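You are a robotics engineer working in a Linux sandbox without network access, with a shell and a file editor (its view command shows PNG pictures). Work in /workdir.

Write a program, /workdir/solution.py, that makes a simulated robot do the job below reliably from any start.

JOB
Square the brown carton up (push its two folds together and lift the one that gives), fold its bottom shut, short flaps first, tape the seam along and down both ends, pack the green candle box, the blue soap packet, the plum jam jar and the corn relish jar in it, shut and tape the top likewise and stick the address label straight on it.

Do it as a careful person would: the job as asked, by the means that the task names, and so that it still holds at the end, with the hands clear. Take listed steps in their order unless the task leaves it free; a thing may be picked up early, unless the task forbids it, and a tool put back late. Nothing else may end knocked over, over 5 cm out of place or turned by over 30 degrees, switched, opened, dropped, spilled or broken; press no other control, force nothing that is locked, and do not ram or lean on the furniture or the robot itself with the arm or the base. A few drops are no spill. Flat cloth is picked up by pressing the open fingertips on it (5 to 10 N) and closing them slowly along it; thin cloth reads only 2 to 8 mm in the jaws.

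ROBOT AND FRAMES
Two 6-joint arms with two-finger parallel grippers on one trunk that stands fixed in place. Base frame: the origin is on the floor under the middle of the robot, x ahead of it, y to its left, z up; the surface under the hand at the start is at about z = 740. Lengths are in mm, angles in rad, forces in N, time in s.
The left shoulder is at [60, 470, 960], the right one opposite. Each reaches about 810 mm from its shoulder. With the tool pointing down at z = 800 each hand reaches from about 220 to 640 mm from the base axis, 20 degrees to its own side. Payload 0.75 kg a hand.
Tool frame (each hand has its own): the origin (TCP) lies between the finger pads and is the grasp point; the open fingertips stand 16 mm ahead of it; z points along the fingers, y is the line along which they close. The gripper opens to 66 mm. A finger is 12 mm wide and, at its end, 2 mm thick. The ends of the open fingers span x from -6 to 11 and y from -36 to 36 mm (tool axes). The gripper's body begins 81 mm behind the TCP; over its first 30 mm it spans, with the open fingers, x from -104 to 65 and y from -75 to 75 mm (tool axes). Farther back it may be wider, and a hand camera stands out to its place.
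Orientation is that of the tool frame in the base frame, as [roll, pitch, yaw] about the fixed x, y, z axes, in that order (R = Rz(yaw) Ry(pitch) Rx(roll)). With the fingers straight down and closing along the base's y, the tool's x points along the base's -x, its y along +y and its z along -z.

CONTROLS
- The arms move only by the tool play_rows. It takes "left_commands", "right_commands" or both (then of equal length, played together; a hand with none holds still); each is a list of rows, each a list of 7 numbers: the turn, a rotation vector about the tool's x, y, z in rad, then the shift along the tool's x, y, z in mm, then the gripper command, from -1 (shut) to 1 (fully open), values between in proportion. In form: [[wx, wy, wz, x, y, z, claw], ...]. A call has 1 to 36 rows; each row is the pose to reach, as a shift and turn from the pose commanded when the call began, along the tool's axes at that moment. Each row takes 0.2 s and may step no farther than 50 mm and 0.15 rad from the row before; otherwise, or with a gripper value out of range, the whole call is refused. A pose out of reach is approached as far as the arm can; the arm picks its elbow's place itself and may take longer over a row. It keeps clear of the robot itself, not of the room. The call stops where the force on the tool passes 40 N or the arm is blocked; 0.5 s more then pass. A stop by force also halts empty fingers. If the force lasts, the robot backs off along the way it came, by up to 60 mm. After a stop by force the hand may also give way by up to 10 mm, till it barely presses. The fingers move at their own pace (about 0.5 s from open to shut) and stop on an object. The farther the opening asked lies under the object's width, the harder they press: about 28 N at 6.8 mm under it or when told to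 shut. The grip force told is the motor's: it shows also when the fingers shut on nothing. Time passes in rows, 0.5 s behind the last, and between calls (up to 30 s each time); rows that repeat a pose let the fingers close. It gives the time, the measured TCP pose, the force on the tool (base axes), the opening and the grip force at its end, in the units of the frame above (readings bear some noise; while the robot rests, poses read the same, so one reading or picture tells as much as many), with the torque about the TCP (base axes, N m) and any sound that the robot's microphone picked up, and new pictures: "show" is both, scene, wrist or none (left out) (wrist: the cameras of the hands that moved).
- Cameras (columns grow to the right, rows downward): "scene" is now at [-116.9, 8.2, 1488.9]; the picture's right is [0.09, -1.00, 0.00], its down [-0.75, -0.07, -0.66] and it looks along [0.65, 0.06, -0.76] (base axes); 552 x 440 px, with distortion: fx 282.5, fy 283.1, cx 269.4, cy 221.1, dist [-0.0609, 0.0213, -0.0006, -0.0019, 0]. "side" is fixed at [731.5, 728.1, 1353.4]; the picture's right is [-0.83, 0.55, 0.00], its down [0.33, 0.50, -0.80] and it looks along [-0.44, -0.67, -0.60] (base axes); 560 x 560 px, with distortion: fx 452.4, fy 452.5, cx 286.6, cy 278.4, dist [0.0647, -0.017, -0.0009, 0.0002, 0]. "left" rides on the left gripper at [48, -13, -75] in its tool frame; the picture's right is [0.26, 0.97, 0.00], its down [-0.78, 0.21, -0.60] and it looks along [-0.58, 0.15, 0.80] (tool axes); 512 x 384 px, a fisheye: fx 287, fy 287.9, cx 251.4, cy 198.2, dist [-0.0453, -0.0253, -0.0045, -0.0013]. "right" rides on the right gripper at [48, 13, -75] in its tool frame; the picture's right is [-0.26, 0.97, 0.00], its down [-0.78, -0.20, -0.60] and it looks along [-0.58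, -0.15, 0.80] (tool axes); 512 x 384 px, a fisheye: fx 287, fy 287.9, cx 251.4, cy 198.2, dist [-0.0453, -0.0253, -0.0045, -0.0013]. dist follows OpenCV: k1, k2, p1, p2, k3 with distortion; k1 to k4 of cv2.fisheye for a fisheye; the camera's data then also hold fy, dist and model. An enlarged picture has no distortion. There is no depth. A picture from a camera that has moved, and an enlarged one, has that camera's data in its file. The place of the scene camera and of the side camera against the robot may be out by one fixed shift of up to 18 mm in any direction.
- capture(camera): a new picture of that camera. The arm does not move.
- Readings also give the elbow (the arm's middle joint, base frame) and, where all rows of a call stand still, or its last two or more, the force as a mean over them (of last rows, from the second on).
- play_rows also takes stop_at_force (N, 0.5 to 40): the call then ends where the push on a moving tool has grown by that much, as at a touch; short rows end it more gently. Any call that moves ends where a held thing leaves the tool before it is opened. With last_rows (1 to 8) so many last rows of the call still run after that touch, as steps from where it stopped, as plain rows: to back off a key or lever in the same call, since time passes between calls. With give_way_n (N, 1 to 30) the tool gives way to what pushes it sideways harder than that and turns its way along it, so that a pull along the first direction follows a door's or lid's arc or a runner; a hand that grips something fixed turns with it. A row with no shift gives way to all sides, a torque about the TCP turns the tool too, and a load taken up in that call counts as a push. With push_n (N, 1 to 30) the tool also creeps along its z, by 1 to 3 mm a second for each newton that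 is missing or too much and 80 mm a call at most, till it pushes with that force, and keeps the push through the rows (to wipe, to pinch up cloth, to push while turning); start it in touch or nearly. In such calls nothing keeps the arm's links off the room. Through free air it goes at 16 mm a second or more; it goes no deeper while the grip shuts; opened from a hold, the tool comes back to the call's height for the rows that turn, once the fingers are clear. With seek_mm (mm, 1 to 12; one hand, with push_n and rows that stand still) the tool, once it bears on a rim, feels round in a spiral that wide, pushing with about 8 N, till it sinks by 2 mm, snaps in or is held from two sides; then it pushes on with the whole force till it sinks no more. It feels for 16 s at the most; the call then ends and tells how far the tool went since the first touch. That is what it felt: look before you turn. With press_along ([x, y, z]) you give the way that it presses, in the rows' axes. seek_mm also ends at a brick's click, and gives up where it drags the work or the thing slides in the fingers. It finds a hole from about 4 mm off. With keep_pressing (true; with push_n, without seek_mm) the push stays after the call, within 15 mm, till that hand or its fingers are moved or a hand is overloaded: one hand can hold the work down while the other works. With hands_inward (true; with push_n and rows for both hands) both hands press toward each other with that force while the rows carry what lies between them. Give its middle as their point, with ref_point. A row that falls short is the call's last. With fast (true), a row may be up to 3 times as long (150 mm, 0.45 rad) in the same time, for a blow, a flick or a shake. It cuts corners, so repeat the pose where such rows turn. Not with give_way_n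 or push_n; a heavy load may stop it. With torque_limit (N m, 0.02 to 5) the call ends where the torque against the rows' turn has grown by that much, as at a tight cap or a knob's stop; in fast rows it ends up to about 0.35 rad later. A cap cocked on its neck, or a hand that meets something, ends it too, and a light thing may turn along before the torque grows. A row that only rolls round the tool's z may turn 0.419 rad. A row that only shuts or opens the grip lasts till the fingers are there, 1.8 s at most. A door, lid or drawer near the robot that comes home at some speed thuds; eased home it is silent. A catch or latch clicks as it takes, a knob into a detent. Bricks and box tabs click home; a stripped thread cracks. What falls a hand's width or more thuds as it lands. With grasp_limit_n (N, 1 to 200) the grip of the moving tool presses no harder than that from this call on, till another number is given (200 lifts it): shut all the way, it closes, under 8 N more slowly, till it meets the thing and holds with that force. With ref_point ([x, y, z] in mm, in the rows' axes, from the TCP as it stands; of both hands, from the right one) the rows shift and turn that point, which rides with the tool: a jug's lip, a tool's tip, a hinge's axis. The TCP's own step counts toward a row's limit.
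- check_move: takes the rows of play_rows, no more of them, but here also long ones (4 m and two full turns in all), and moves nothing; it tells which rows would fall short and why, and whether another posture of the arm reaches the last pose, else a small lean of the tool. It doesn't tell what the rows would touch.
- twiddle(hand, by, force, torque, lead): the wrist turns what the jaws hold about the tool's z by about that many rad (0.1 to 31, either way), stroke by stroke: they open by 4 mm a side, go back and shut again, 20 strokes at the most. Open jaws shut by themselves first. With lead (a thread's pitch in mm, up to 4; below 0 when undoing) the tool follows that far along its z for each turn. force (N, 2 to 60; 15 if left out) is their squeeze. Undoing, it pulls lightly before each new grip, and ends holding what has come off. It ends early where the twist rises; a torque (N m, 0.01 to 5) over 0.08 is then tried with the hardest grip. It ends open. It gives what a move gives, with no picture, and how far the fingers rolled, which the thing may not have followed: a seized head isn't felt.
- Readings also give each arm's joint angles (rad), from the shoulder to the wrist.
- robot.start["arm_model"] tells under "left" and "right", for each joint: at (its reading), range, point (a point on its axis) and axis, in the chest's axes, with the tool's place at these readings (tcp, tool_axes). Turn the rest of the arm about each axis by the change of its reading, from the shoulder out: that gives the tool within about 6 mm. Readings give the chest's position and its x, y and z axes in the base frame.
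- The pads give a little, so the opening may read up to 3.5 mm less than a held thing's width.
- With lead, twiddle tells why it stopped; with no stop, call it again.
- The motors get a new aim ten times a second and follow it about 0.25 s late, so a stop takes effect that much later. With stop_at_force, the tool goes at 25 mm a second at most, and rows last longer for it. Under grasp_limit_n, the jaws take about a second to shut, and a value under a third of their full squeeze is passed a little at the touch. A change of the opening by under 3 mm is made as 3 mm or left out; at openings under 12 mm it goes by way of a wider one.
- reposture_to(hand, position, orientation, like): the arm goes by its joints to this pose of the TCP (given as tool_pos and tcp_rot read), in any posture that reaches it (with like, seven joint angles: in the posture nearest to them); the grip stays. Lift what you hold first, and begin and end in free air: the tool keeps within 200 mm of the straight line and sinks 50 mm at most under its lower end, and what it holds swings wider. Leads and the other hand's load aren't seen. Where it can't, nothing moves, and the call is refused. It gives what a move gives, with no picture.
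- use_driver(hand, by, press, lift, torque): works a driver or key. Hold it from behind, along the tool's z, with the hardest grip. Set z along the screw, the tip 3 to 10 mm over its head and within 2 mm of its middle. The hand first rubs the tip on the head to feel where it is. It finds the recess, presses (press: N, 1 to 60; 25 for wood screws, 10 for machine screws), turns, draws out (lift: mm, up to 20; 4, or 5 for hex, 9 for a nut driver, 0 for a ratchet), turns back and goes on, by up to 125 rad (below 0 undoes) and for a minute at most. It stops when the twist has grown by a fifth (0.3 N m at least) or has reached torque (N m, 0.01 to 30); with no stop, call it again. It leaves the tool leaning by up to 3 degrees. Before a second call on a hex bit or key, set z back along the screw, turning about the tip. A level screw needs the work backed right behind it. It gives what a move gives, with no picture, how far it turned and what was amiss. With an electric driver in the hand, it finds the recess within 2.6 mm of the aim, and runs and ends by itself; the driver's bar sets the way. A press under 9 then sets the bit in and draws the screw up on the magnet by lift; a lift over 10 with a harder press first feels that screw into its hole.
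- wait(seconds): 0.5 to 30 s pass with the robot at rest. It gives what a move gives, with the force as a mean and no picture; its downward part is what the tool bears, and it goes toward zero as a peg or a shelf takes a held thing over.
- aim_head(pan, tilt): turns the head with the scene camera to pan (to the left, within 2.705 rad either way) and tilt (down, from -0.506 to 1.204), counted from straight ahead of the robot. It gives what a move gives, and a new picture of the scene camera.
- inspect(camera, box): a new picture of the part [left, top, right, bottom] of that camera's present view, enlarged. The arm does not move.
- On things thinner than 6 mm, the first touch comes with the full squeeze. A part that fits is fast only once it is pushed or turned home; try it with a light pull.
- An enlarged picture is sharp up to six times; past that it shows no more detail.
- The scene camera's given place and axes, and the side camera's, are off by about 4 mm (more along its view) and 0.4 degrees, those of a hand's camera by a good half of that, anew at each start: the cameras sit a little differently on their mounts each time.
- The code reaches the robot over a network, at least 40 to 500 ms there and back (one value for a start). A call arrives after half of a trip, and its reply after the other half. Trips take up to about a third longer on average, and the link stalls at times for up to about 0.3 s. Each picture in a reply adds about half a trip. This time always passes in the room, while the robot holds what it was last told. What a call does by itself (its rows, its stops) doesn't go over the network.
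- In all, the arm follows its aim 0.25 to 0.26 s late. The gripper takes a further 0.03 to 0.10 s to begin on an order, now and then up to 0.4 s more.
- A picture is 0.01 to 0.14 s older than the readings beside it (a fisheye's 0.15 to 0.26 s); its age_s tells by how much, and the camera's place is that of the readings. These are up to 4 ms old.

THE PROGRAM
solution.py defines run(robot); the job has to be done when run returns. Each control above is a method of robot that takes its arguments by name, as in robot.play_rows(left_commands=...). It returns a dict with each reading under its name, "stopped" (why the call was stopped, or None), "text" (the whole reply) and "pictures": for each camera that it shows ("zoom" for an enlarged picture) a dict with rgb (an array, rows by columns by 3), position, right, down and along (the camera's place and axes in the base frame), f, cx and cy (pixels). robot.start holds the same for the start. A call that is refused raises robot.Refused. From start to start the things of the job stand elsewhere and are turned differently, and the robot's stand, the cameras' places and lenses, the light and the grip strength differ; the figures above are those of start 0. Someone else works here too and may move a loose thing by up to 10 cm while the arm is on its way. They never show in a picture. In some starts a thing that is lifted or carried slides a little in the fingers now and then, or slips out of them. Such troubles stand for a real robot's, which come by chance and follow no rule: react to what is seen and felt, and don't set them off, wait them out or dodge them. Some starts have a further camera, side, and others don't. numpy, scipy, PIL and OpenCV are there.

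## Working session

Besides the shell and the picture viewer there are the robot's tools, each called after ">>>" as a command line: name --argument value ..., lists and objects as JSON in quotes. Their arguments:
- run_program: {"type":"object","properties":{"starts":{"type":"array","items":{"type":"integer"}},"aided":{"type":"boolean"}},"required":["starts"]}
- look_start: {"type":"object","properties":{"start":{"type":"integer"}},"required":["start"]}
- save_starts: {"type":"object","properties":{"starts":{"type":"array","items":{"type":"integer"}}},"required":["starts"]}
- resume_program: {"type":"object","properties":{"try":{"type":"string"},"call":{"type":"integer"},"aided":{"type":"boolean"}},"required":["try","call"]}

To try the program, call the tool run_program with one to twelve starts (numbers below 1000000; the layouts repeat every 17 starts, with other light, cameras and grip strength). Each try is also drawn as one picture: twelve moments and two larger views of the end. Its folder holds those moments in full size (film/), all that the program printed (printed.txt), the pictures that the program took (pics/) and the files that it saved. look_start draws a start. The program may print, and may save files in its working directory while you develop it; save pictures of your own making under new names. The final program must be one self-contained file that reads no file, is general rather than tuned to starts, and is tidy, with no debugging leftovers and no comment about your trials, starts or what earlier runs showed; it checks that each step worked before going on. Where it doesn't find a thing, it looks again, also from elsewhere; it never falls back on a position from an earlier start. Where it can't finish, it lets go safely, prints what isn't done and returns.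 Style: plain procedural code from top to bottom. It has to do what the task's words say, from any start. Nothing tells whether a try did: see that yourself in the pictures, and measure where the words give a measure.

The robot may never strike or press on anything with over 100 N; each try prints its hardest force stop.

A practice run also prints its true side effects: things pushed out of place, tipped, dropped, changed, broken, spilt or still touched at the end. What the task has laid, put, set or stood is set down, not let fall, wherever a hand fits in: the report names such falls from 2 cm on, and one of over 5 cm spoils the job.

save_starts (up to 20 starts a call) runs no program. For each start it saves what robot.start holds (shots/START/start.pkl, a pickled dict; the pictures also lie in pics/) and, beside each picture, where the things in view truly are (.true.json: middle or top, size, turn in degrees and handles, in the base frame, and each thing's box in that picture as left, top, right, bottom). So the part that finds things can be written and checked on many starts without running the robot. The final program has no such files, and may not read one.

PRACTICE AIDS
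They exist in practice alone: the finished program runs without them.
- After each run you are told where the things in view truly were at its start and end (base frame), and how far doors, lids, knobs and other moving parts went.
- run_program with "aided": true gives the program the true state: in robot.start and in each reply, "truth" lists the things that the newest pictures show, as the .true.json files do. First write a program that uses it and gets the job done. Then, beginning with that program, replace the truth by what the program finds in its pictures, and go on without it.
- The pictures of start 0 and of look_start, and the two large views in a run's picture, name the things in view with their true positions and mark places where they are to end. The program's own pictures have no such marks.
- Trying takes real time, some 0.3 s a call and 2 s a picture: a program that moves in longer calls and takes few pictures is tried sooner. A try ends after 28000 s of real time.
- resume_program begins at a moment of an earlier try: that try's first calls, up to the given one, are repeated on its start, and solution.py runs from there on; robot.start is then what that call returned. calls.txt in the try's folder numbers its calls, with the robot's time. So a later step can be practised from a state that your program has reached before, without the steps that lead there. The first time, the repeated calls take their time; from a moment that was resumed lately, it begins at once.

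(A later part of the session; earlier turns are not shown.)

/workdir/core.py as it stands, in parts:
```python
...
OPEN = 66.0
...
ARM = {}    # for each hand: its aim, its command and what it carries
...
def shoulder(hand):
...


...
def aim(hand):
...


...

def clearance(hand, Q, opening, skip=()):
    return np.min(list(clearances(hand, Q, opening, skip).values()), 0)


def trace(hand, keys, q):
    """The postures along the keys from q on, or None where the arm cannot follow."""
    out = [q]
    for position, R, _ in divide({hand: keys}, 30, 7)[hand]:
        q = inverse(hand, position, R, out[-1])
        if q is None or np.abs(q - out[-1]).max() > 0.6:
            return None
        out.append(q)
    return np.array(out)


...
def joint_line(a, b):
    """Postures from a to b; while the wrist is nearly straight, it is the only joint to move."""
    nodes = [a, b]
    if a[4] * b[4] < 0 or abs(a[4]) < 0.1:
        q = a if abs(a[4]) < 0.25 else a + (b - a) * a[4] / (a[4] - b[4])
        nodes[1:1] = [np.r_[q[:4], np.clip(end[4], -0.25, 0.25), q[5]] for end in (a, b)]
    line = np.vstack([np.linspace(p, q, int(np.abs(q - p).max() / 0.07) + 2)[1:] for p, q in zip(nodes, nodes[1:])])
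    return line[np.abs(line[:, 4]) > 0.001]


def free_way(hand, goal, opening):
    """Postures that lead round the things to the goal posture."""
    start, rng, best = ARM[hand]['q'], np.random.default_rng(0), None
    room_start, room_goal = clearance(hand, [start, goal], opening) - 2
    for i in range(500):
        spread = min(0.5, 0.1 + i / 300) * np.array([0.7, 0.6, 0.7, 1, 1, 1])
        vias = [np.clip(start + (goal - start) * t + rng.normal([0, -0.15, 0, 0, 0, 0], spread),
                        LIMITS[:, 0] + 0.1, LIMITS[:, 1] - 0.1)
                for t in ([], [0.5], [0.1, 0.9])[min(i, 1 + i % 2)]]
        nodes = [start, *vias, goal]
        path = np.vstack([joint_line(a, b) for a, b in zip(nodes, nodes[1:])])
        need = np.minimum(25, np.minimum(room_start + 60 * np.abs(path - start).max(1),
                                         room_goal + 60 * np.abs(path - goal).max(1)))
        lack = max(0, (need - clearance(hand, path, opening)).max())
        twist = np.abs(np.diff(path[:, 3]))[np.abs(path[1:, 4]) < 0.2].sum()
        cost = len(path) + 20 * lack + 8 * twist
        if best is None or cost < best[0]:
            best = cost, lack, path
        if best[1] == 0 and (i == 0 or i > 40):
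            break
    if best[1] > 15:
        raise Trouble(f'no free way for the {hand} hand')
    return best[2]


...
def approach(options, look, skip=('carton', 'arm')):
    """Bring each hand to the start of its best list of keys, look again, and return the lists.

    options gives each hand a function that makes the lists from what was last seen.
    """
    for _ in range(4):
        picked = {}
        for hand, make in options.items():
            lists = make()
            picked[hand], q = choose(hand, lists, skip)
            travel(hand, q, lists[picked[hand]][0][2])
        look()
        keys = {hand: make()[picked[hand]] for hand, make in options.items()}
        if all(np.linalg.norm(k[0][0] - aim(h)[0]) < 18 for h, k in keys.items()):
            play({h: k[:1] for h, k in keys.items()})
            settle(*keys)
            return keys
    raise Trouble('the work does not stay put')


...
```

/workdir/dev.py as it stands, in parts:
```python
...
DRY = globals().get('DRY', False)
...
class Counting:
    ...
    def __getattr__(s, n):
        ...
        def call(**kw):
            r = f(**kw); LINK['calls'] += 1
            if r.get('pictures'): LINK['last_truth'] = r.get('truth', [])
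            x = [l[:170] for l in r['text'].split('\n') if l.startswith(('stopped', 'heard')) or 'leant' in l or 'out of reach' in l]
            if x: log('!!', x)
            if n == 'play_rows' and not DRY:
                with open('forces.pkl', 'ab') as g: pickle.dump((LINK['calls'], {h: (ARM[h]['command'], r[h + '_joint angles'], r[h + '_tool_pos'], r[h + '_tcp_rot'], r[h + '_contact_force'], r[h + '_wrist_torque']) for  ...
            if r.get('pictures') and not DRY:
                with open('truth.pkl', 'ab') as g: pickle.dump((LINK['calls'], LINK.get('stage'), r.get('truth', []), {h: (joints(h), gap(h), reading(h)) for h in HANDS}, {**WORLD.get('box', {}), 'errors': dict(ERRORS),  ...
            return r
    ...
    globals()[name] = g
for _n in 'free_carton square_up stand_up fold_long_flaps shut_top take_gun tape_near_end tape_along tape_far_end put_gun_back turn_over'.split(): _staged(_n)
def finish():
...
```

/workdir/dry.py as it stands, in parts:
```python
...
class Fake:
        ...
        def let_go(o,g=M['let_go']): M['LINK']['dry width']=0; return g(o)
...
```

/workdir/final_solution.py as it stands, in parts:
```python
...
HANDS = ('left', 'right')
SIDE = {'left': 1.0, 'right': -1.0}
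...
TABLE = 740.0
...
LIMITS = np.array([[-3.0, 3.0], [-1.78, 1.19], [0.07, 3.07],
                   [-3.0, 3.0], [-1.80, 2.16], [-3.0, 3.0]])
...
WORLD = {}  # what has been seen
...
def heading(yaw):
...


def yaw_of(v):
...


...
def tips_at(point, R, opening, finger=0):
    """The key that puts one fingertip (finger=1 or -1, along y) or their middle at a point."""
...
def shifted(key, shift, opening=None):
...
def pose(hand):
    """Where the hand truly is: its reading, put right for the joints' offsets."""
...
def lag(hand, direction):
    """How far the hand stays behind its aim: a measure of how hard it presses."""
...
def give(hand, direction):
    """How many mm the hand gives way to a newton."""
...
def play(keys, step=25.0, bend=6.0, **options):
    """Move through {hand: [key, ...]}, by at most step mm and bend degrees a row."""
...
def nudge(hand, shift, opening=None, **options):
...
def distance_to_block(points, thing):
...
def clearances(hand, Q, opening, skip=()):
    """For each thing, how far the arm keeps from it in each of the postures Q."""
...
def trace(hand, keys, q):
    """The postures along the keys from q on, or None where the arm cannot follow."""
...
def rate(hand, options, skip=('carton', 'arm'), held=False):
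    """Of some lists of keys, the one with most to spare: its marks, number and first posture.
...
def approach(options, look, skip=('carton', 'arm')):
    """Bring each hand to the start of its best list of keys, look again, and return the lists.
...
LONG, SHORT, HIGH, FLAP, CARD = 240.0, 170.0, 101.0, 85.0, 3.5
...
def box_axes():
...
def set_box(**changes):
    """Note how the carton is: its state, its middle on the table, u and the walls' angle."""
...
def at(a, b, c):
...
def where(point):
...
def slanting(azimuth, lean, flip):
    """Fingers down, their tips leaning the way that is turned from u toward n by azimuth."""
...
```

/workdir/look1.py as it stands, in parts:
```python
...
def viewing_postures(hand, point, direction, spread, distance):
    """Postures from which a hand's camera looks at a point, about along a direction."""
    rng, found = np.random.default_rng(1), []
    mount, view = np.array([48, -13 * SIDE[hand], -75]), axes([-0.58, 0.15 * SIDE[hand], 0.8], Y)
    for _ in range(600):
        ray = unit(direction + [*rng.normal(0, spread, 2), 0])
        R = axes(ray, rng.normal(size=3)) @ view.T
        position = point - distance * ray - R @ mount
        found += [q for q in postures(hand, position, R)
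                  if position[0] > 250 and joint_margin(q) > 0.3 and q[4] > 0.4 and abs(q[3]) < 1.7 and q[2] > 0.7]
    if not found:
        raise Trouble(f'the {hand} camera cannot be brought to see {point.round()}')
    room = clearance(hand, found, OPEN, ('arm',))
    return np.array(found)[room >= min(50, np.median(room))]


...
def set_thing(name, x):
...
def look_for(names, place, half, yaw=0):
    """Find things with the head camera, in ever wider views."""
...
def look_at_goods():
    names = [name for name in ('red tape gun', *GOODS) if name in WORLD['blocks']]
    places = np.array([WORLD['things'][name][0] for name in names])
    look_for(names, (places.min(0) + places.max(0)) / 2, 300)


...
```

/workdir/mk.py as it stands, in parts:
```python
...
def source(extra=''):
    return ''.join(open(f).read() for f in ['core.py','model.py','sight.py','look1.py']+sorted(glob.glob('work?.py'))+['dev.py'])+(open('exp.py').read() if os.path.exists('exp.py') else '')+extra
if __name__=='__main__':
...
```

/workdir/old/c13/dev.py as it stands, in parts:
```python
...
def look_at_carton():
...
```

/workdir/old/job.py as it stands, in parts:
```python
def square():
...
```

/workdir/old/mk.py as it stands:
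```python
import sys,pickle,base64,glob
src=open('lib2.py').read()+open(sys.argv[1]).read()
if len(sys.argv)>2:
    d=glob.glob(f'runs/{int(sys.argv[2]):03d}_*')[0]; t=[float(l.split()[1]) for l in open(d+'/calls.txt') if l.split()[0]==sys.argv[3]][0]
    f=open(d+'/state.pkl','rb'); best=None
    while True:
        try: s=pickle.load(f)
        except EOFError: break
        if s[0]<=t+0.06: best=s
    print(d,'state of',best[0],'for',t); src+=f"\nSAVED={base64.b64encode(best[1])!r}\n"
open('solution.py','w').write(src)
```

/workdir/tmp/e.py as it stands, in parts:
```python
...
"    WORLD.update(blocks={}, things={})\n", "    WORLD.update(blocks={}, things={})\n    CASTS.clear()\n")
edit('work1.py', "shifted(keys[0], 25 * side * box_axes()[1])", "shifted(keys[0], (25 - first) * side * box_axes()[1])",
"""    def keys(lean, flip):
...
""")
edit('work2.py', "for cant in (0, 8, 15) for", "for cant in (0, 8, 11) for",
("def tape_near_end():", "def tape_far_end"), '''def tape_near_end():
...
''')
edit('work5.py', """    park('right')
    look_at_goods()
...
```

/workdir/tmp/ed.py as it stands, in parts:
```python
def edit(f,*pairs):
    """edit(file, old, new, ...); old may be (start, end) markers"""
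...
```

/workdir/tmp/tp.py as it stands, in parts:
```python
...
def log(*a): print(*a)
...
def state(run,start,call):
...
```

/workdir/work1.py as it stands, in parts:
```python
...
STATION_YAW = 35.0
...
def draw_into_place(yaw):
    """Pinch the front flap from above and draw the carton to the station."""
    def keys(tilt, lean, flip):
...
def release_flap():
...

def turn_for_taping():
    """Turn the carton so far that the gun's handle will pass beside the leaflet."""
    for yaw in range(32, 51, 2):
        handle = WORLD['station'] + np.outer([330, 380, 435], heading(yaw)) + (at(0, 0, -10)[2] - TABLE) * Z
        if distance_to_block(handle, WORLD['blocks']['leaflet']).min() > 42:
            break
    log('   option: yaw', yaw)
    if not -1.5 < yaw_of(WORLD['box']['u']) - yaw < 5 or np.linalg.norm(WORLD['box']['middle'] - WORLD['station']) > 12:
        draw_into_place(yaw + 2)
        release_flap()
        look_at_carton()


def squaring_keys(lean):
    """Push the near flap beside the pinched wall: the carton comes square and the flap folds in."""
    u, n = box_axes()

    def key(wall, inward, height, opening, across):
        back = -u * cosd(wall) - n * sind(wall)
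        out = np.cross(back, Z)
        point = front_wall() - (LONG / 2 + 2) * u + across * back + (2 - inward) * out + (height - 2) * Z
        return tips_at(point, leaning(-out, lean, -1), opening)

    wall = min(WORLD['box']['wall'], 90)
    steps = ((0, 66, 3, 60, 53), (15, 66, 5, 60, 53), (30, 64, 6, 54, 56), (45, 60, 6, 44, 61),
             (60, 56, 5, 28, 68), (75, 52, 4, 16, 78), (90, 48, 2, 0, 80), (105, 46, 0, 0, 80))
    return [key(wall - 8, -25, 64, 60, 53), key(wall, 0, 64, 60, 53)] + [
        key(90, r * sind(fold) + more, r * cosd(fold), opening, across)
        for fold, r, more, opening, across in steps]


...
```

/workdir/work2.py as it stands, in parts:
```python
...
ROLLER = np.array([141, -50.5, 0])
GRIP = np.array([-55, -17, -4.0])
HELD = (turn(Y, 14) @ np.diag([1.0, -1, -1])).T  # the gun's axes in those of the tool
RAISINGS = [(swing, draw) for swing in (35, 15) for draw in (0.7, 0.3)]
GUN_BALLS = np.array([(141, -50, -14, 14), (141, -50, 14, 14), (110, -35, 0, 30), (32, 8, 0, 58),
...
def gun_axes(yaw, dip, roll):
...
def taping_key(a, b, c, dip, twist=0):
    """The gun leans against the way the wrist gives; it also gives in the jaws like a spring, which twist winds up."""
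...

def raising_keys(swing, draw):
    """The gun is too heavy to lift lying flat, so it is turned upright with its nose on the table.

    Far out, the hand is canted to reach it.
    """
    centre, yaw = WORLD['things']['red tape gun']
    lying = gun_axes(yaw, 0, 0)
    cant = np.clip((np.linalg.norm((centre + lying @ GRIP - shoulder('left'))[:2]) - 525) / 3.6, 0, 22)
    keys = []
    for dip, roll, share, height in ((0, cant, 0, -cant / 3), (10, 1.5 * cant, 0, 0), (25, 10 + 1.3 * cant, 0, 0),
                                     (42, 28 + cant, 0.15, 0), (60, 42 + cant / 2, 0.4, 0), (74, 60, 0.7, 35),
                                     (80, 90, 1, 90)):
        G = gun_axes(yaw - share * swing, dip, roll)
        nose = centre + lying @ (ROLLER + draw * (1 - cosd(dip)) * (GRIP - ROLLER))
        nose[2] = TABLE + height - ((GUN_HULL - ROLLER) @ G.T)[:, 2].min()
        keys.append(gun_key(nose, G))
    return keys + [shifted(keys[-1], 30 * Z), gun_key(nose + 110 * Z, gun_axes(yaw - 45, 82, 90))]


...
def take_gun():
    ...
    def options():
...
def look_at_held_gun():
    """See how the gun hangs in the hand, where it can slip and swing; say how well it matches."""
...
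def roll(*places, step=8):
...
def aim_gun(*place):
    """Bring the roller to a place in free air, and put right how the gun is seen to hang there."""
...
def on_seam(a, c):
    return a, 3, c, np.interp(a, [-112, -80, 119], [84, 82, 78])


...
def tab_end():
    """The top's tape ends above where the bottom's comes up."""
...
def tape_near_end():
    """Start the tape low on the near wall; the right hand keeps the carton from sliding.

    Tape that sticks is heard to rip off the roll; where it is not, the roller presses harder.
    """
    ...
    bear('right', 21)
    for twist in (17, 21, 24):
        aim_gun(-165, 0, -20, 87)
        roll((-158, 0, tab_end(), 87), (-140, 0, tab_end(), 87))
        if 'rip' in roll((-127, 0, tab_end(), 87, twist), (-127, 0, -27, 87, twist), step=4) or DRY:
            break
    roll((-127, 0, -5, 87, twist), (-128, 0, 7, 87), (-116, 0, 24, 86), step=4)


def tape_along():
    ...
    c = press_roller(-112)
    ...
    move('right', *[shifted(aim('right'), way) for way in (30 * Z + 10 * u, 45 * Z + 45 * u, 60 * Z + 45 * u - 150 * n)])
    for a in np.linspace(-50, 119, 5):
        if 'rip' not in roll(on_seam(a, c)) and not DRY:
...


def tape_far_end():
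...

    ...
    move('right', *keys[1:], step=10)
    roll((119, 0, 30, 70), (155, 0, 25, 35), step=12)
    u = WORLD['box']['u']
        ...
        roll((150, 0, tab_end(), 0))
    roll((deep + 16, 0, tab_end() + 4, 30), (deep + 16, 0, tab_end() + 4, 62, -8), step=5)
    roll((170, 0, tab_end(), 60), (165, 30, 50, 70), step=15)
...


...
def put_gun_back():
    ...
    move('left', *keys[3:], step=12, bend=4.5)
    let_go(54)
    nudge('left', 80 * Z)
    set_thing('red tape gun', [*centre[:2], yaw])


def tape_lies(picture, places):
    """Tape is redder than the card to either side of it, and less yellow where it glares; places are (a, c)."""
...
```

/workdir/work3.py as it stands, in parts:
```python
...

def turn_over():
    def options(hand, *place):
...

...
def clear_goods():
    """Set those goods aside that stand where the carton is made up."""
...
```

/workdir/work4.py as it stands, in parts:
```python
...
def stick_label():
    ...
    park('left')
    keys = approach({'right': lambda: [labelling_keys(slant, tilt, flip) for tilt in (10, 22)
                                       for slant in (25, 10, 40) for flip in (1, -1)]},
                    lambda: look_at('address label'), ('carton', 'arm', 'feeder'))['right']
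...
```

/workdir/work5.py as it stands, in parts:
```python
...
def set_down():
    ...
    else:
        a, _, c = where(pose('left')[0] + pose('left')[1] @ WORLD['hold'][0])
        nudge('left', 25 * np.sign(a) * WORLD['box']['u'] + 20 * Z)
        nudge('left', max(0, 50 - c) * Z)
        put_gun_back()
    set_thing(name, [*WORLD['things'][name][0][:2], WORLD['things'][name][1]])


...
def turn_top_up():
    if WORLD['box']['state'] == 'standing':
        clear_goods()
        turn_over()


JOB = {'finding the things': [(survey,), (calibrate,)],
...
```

```bash
cd /workdir && export OMP_NUM_THREADS=1; cat > tmp/t1.py <<'E'
exec(open('/workdir/tmp/tp.py').read())
import re
guns={}
for d in sorted(glob.glob('runs/09[0-3]_start*')):
    for l in open(d+'/log.txt'):
        m=re.search(r'saw tape \[(.*?)\]',l)
        if m: guns.setdefault(int(d.split('start')[1])%17,[float(x) for x in m.group(1).split()]); break
c=int([l for l in open('runs/093_start48/log.txt') if '===== take_gun() #' in l][0][1:].split()[0]); state(93,48,c)
WORLD['hold'] = HELD @ (ROLLER - GRIP), HELD; set_box(u=heading(43))
for k,g in sorted(guns.items()):
    set_thing('red tape gun',g); out=[]
    for way in [(s,d) for s in (55,35,15,-5) for d in (0.7,0.3)]:
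        up=raising_keys(*way); keys=[shifted(up[0], 60 * Z, 54), shifted(up[0], 0, 54), *up,taping_key(0, 150, 60, 85)]
        s,i,q=rate('left',[keys],('carton','arm','red tape gun'))
        if q is None: out.append('   --    '); continue
        Q=trace('left',keys,q); M=np.minimum(Q-LIMITS[:,0],LIMITS[:,1]-Q); j=M.min(0).argmin(); cl=clearances('left',Q,30,('arm','red tape gun','table'))
        out.append(f"{M.min():.2f}q{j} {min(v.min() for v in cl.values()):3.0f}")
    print(k,g,' | '.join(out))
E
python3 tmp/t1.py
```

```text
0 [600.0, 426.0, -80.0] 0.11q3 153 | 0.11q3 144 | 0.11q3 153 | 0.11q3 133 | 0.11q3 152 | 0.11q3 120 | 0.11q3 141 | 0.11q3 110
2 [595.0, 349.0, -84.0] 0.10q3 125 | 0.10q3 105 | 0.10q3 117 | 0.10q3  98 | 0.10q3 109 | 0.10q3  91 | 0.10q3 102 | 0.10q3  89
3 [558.0, 286.0, -83.0] 0.09q3  94 | 0.09q3  90 | 0.09q3  91 | 0.09q3  88 | 0.09q3  89 | 0.09q3  88 | 0.09q3  88 | 0.09q3  88
4 [460.0, 427.0, -98.0] 0.12q4 103 | 0.18q3  96 | 0.18q3 100 | 0.18q3  93 | 0.18q3 101 | 0.18q3  93 | 0.18q3 105 | 0.18q3  98
5 [445.0, 396.0, -82.0] 0.15q3  98 | 0.15q3  97 | 0.15q3  99 | 0.15q3  99 | 0.15q3 104 | 0.15q3 103 | 0.15q3 112 | 0.10q4 111
7 [578.0, 434.0, -96.0] 0.13q3 161 | 0.13q3 161 | 0.13q3 161 | 0.13q3 159 | 0.13q3 161 | 0.13q3 147 | 0.13q3 161 | 0.13q3 133
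8 [646.0, 308.0, -84.0] 0.21q3 122 | 0.21q3 103 | 0.21q3 115 | 0.21q3  97 | 0.21q3 109 | 0.21q3  92 | 0.21q3 106 | 0.20q1  91
9 [637.0, 260.0, -76.0] 0.16q1  97 | 0.12q1  88 | 0.16q1  93 | 0.08q1  86 | 0.14q1  91 |    --     | 0.02q1  91 |    --    
10 [636.0, 264.0, -95.0] 0.22q3 106 | 0.22q3  91 | 0.22q3  99 | 0.22q3  86 | 0.22q3  94 | 0.22q3  84 | 0.22q3  91 | 0.22q3  83
11 [523.0, 438.0, -99.0] 0.16q3 142 | 0.16q3 130 | 0.16q3 137 | 0.16q3 124 | 0.16q3 136 | 0.16q3 124 | 0.16q3 140 | 0.16q3 127
12 [537.0, 406.0, -88.0] 0.14q3 154 | 0.14q3 135 | 0.14q3 150 | 0.14q3 124 | 0.14q3 139 | 0.14q3 115 | 0.14q3 129 | 0.14q3 105
13 [574.0, 397.0, -89.0] 0.12q3 158 | 0.12q3 130 | 0.12q3 147 | 0.12q3 121 | 0.12q3 138 | 0.12q3 112 | 0.12q3 127 | 0.12q3 100
14 [591.0, 353.0, -62.0] 0.05q3 113 | 0.05q3 101 | 0.05q3 107 | 0.03q4  96 | 0.04q4 105 |    --     |    --     |    --    
15 [593.0, 367.0, -81.0] 0.10q3 132 | 0.10q3 110 | 0.10q3 124 | 0.10q3 102 | 0.10q3 115 | 0.10q3  94 | 0.10q3 107 | 0.10q3  92
16 [592.0, 507.0, -95.0] 0.13q3 157 | 0.13q3 157 | 0.13q3 157 | 0.13q3 157 | 0.13q3 157 | 0.13q3 157 | 0.13q3 157 | 0.13q3 157
```

```bash
cd /workdir && export OMP_NUM_THREADS=1; cat tmp/ed.py; cat > tmp/e1.py <<'E'
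import sys; sys.path.insert(0,'/workdir/tmp'); from ed import edit
edit('core.py',
("def clearance(hand", "def trace("), '''def clearance(hand, Q, opening, skip=()):
    return np.array(list(clearances(hand, Q, opening, skip).values()))


''',
"""    line = np.vstack([np.linspace(p, q, int(np.abs(q - p).max() / 0.07) + 2)[1:] for p, q in zip(nodes, nodes[1:])])
""","""    line = np.vstack([np.linspace(p, q, int(max(*np.abs(q - p) / 0.07, np.abs(q - p)[:3].sum() / 0.1)) + 2)[1:]
                      for p, q in zip(nodes, nodes[1:])])
""",
"    room_start, room_goal = clearance(hand, [start, goal], opening) - 2\n","    room_start, room_goal = clearance(hand, [start, goal], opening).T[:, :, None] - 2\n",
"        if all(np.linalg.norm(k[0][0] - aim(h)[0]) < 18 for h, k in keys.items()):\n",
"""        if all(np.linalg.norm(k[0][0] - aim(h)[0]) < 18 and trace(h, k, ARM[h]['q']) is not None
               for h, k in keys.items()):
""")
edit('look1.py',"    room = clearance(hand, found, OPEN, ('arm',))\n","    room = clearance(hand, found, OPEN, ('arm',)).min(0)\n",
"""    look_for(names, (places.min(0) + places.max(0)) / 2, 300)
""","""    if names:
        look_for(names, (places.min(0) + places.max(0)) / 2, 300)
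""")
edit('work4.py',"""for tilt in (10, 22)
                                       for slant in (25, 10, 40) for""","""for tilt in (10, 22, 30)
                                       for slant in (25, 10, 40, 2) for""")
edit('work2.py',"RAISINGS = [(swing, draw) for swing in (35, 15) for draw in (0.7, 0.3)]","RAISINGS = [(toward, draw) for toward in (-119, -102) for draw in (0.7, 0.3)]",
"def raising_keys(swing, draw):","def raising_keys(toward, draw):",
"gun_axes(yaw - share * swing, dip, roll)","gun_axes(yaw + share * (toward - yaw), dip, roll)",
"gun_axes(yaw - 45, 82, 90)","gun_axes(-130, 82, 90)",
"""    cant = np.clip((np.linalg.norm((centre + lying @ GRIP - shoulder('left'))[:2]) - 525) / 3.6, 0, 22)
""","""    reach = np.linalg.norm((centre + lying @ GRIP - shoulder('left'))[:2])
    cant = np.clip(max((reach - 525) / 3.6, (yaw + 76) / 3), 0, 22)
""",
"Far out, the hand is canted to reach it.","Where it lies far out or points outward, the hand is canted to reach it.")
E
python3 tmp/e1.py; sed -i 's/for s in (55,35,15,-5)/for s in (-119,-102)/' tmp/t1.py; python3 tmp/t1.py
```

```text
def edit(f,*pairs):
    """edit(file, old, new, ...); old may be (start, end) markers"""
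    s=open(f).read()
    for a,b in zip(pairs[::2],pairs[1::2]):
        if isinstance(a,tuple):
            i=s.index(a[0]); j=s.index(a[1],i) if a[1] else len(s); s=s[:i]+b+s[j:]
        else:
            assert s.count(a)==1,(f,a,s.count(a)); s=s.replace(a,b)
    open(f,'w').write(s)
0 [600.0, 426.0, -80.0] 0.11q3 153 | 0.11q3 135 | 0.11q3 153 | 0.11q3 125
2 [595.0, 349.0, -84.0] 0.10q3 117 | 0.10q3  98 | 0.10q3 111 | 0.10q3  92
3 [558.0, 286.0, -83.0] 0.09q3  91 | 0.09q3  88 | 0.09q3  89 | 0.09q3  88
4 [460.0, 427.0, -98.0] 0.18q3 100 | 0.18q3  93 | 0.18q3 103 | 0.18q3  95
5 [445.0, 396.0, -82.0] 0.15q3  99 | 0.15q3  98 | 0.15q3 102 | 0.15q3 101
7 [578.0, 434.0, -96.0] 0.13q3 161 | 0.13q3 152 | 0.13q3 161 | 0.13q3 142
8 [646.0, 308.0, -84.0] 0.21q3 115 | 0.21q3  97 | 0.21q3 110 | 0.21q3  93
9 [637.0, 260.0, -76.0] 0.16q1  95 | 0.11q1  87 | 0.16q1  92 | 0.02q1  86
10 [636.0, 264.0, -95.0] 0.22q3  96 | 0.22q3  85 | 0.22q3  93 | 0.22q3  84
11 [523.0, 438.0, -99.0] 0.16q3 136 | 0.16q3 124 | 0.16q3 137 | 0.16q3 125
12 [537.0, 406.0, -88.0] 0.14q3 148 | 0.14q3 122 | 0.14q3 139 | 0.14q3 115
13 [574.0, 397.0, -89.0] 0.12q3 144 | 0.12q3 119 | 0.12q3 137 | 0.12q3 111
14 [591.0, 353.0, -62.0] 0.11q3 113 | 0.11q3 101 | 0.11q3 108 | 0.11q3  97
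15 [593.0, 367.0, -81.0] 0.10q3 125 | 0.10q3 103 | 0.10q3 118 | 0.10q3  96
16 [592.0, 507.0, -95.0] 0.13q3 157 | 0.13q3 157 | 0.13q3 157 | 0.13q3 157
```

```bash
cd /workdir && export OMP_NUM_THREADS=1; cat > tmp/e2.py <<'E'
import sys; sys.path.insert(0,'/workdir/tmp'); from ed import edit
edit('work1.py',("def turn_for_taping","def squaring_keys"),'''def turn_for_taping():
    """Turn the carton so far that the left arm can bear the gun at the far end, and its handle passes the leaflet."""
    for yaw in range(34 if WORLD['box']['state'] == 'standing' else 42, 49, 2):
        handle = WORLD['station'] + np.outer([330, 380, 435], heading(yaw)) + (at(0, 0, -10)[2] - TABLE) * Z
        if distance_to_block(handle, WORLD['blocks']['leaflet']).min() > 42:
            break
    log('   option: yaw', yaw)
    for slack in (13, 18, 24):
        lack = yaw + 1.5 - yaw_of(WORLD['box']['u'])
        if abs(lack) < 3.5 and np.linalg.norm(WORLD['box']['middle'] - WORLD['station']) < slack:
            return
        draw_into_place(yaw + 1.5 + np.clip(lack / 2, -2, 3))
        release_flap()
        look_at_carton()


''')
edit('work2.py',"    return a, 3, c, np","    return a, 8, c, np",
"""        aim_gun(-165, 0, -20, 87)
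        roll((-158, 0, tab_end(), 87), (-140, 0, tab_end(), 87))
        if 'rip' in roll((-127, 0, tab_end(), 87, twist), (-127, 0, -27, 87, twist), step=4) or DRY:
            break
    roll((-127, 0, -5, 87, twist), (-128, 0, 7, 87), (-116, 0, 24, 86), step=4)
""","""        aim_gun(-165, 3, -20, 87)
        roll((-158, 3, tab_end(), 87), (-140, 3, tab_end(), 87))
        if 'rip' in roll((-127, 3, tab_end(), 87, twist), (-127, 3, -27, 87, twist), step=4) or DRY:
            break
    roll((-127, 3, -5, 87, twist), (-128, 3, 7, 87), (-116, 5, 24, 86), step=4)
""","np.linspace(-50, 119, 5)","np.linspace(-50, 116, 5)",
("    roll((119, 0, 30, 70), (155","    roll((deep + 16, 0, tab_end() + 4, 30)"),'''    roll((119, 0, 30, 70), step=12)
    u = WORLD['box']['u']
    for force in (7.5, 9, 10.5):
        roll((155, 0, 35, 35), (150, 0, 24, 0), step=12)
        look_at_held_gun()
        aim_gun(152, 0, 6, 0)
        free = lag('left', -u)
        for c in range(-2, -31, -7):
            roll((152, 0, c, 0), (152, 0, c, 0), (118, 0, c, 0), step=5)
            pressed = lag('left', -u) - free
            deep = 118 - np.clip(1.3 * (force * give('left', u) - pressed), 0, 14) * (pressed > 5)
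            roll((deep, 0, c, 0), step=4)
            if c + lag('left', -Z) < -2 and lag('left', -u) - free > 5 + (118 - deep) / 5 or (DRY and c < -5):
                break
        low = tab_end() - np.clip(lag('left', -Z), 2, 8)
        if 'rip' in roll((deep, 0, low, 0), step=4) or force > 10 or DRY:
            break
        roll((deep + 25, 0, tab_end(), 30), (165, 0, tab_end(), 50), (160, 0, 30, 50))
''')
edit('work3.py',"def turn_over():",'''def turning_keys(side, swing, flip):
    R, way = slanting(swing - 90 * side, 50, flip), 85 * np.radians(yaw_of(WORLD['box']['u']) - STATION_YAW + 2)
    return [tips_at(at(85 * side, side * (SHORT / 2 + 9 + b), c), R, 0)
            for b, c in ((30, 20), (15, -22), (-way, -22), (25, -10))]


def turn_back():
    """Push the long walls near opposite ends, until the right hand can meet its wall square."""
    keys = approach({h: lambda h=h: [turning_keys(SIDE[h], swing, flip) for swing in (0, -20) for flip in (1, -1)]
                     for h in HANDS}, look_at_carton)
    play({h: k[1:] for h, k in keys.items()}, step=7)
    set_box(u=heading(STATION_YAW))
    look_at_carton()


def turn_over():''')
edit('work5.py',"""        a, _, c = where(pose('left')[0] + pose('left')[1] @ WORLD['hold'][0])
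        nudge('left', 25 * np.sign(a) * WORLD['box']['u'] + 20 * Z)
        nudge('left', max(0, 50 - c) * Z)
""","""        (a, b, c), (u, n) = where(pose('left')[0] + pose('left')[1] @ WORLD['hold'][0]), box_axes()
        nudge('left', (c < 3 and abs(a) > 110) * np.sign(a) * max(0, 150 - abs(a)) * u)
        nudge('left', (a > 130) * max(0, 130 - b) * n)
        nudge('left', max(0, 50 - c) * Z)
""",
"""        clear_goods()
        turn_over()""","""        clear_goods()
        if yaw_of(WORLD['box']['u']) > 39:
            turn_back()
        turn_over()""")
edit('work2.py',"""    let_go(54)
    nudge('left', 80 * Z)
    set_thing('red tape gun', [*centre[:2], yaw])
""","""    set_thing('red tape gun', [*centre[:2], yaw])
    let_go(54)
    nudge('left', 80 * Z)
""")
edit('dev.py',"or 'leant' in l or 'out of reach' in l]","or any(w in l for w in ('leant', 'out of reach', 'short', 'block', 'hot', 'overload'))]",
"put_gun_back turn_over'","put_gun_back turn_back turn_over'")
E
python3 tmp/e2.py; python3 dry.py 2>&1 | grep -v "option: slide\|option: drag" | cut -c1-260
```

```text
--- 0: 292 calls 772.8 s, cpu 9 stick_label:l(arm=-11)
   option: yaw 36
   option (0, 24)
   option: yaw 42
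--- 1: 294 calls 778.8 s, cpu 10 stick_label:l(arm=-11)
   option: yaw 34
   option (0, 24)
   option: yaw 42
--- 2: 297 calls 795.8 s, cpu 9 stick_label:l(arm=-11)
   option: yaw 34
   option (0, 24)
   option: yaw 42
--- 3: 302 calls 804.6 s, cpu 10 stick_label:l(arm=-11)
   option: yaw 34
   option (0, 24)
   option: yaw 42
--- 4: 309 calls 817.0 s, cpu 10 pack,'blue soap packet':l7(stand=-18) stick_label:l(arm=-11)
   option: yaw 38
   option (0, 24)
   option: yaw 42
--- 5: 304 calls 804.2 s, cpu 10 stick_label:l(arm=-11)
   option: yaw 42
   option (0, 24)
   option: yaw 48
--- 6: 309 calls 827.8 s, cpu 10 stick_label:l(arm=-12)
   option: yaw 34
   option (0, 24)
   option: yaw 42
--- 7: 286 calls 765.6 s, cpu 9 stick_label:l(arm=-11)
   option: yaw 34
   option (0, 24)
   option: yaw 42
--- 8: 296 calls 810.4 s, cpu 9 stick_label:l(arm=-11)
   option: yaw 34
   option (0, 24)
   option: yaw 42
--- 9: 302 calls 808.6 s, cpu 9 stick_label:l(arm=-11)
   option: yaw 34
   option (0, 24)
   option: yaw 42
--- 10: 307 calls 814.6 s, cpu 9 open_carton:r(feeder=-17) pack,'corn relish jar':l5(carton=-12) stick_label:l(arm=-11)
   option: yaw 34
   option (0, 24)
   option: yaw 42
--- 11: 301 calls 820.6 s, cpu 10 open_carton:r(feeder=-17) stick_label:l(arm=-12)
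   option: yaw 34
   option (0, 24)
   option: yaw 42
--- 12: 301 calls 799.2 s, cpu 10 stick_label:l(arm=-11)
   option: yaw 40
   option (25, 24)
   option: yaw 46
--- 13: 292 calls 793.8 s, cpu 10 stick_label:l(arm=-11)
   option: yaw 34
   option (25, 24)
   option: yaw 42
--- 14: 301 calls 804.4 s, cpu 11 pack,'green candle box':l8(jam=-1) stick_label:l(arm=-11)
   option: yaw 34
   option (0, 24)
   option: yaw 42
--- 15: 308 calls 810.0 s, cpu 11 stick_label:l(arm=-12)
   option: yaw 34
   option (0, 24)
   option: yaw 42
--- 16: 288 calls 768.0 s, cpu 9 turn_over:r(table=-8,feeder=-7) stick_label:l(arm=-11)
   option: yaw 34
   option (50, 24)
   option: yaw 42
```

```bash
cd /workdir
python3 mk.py survey stick_label
```

```text
(no output)
```

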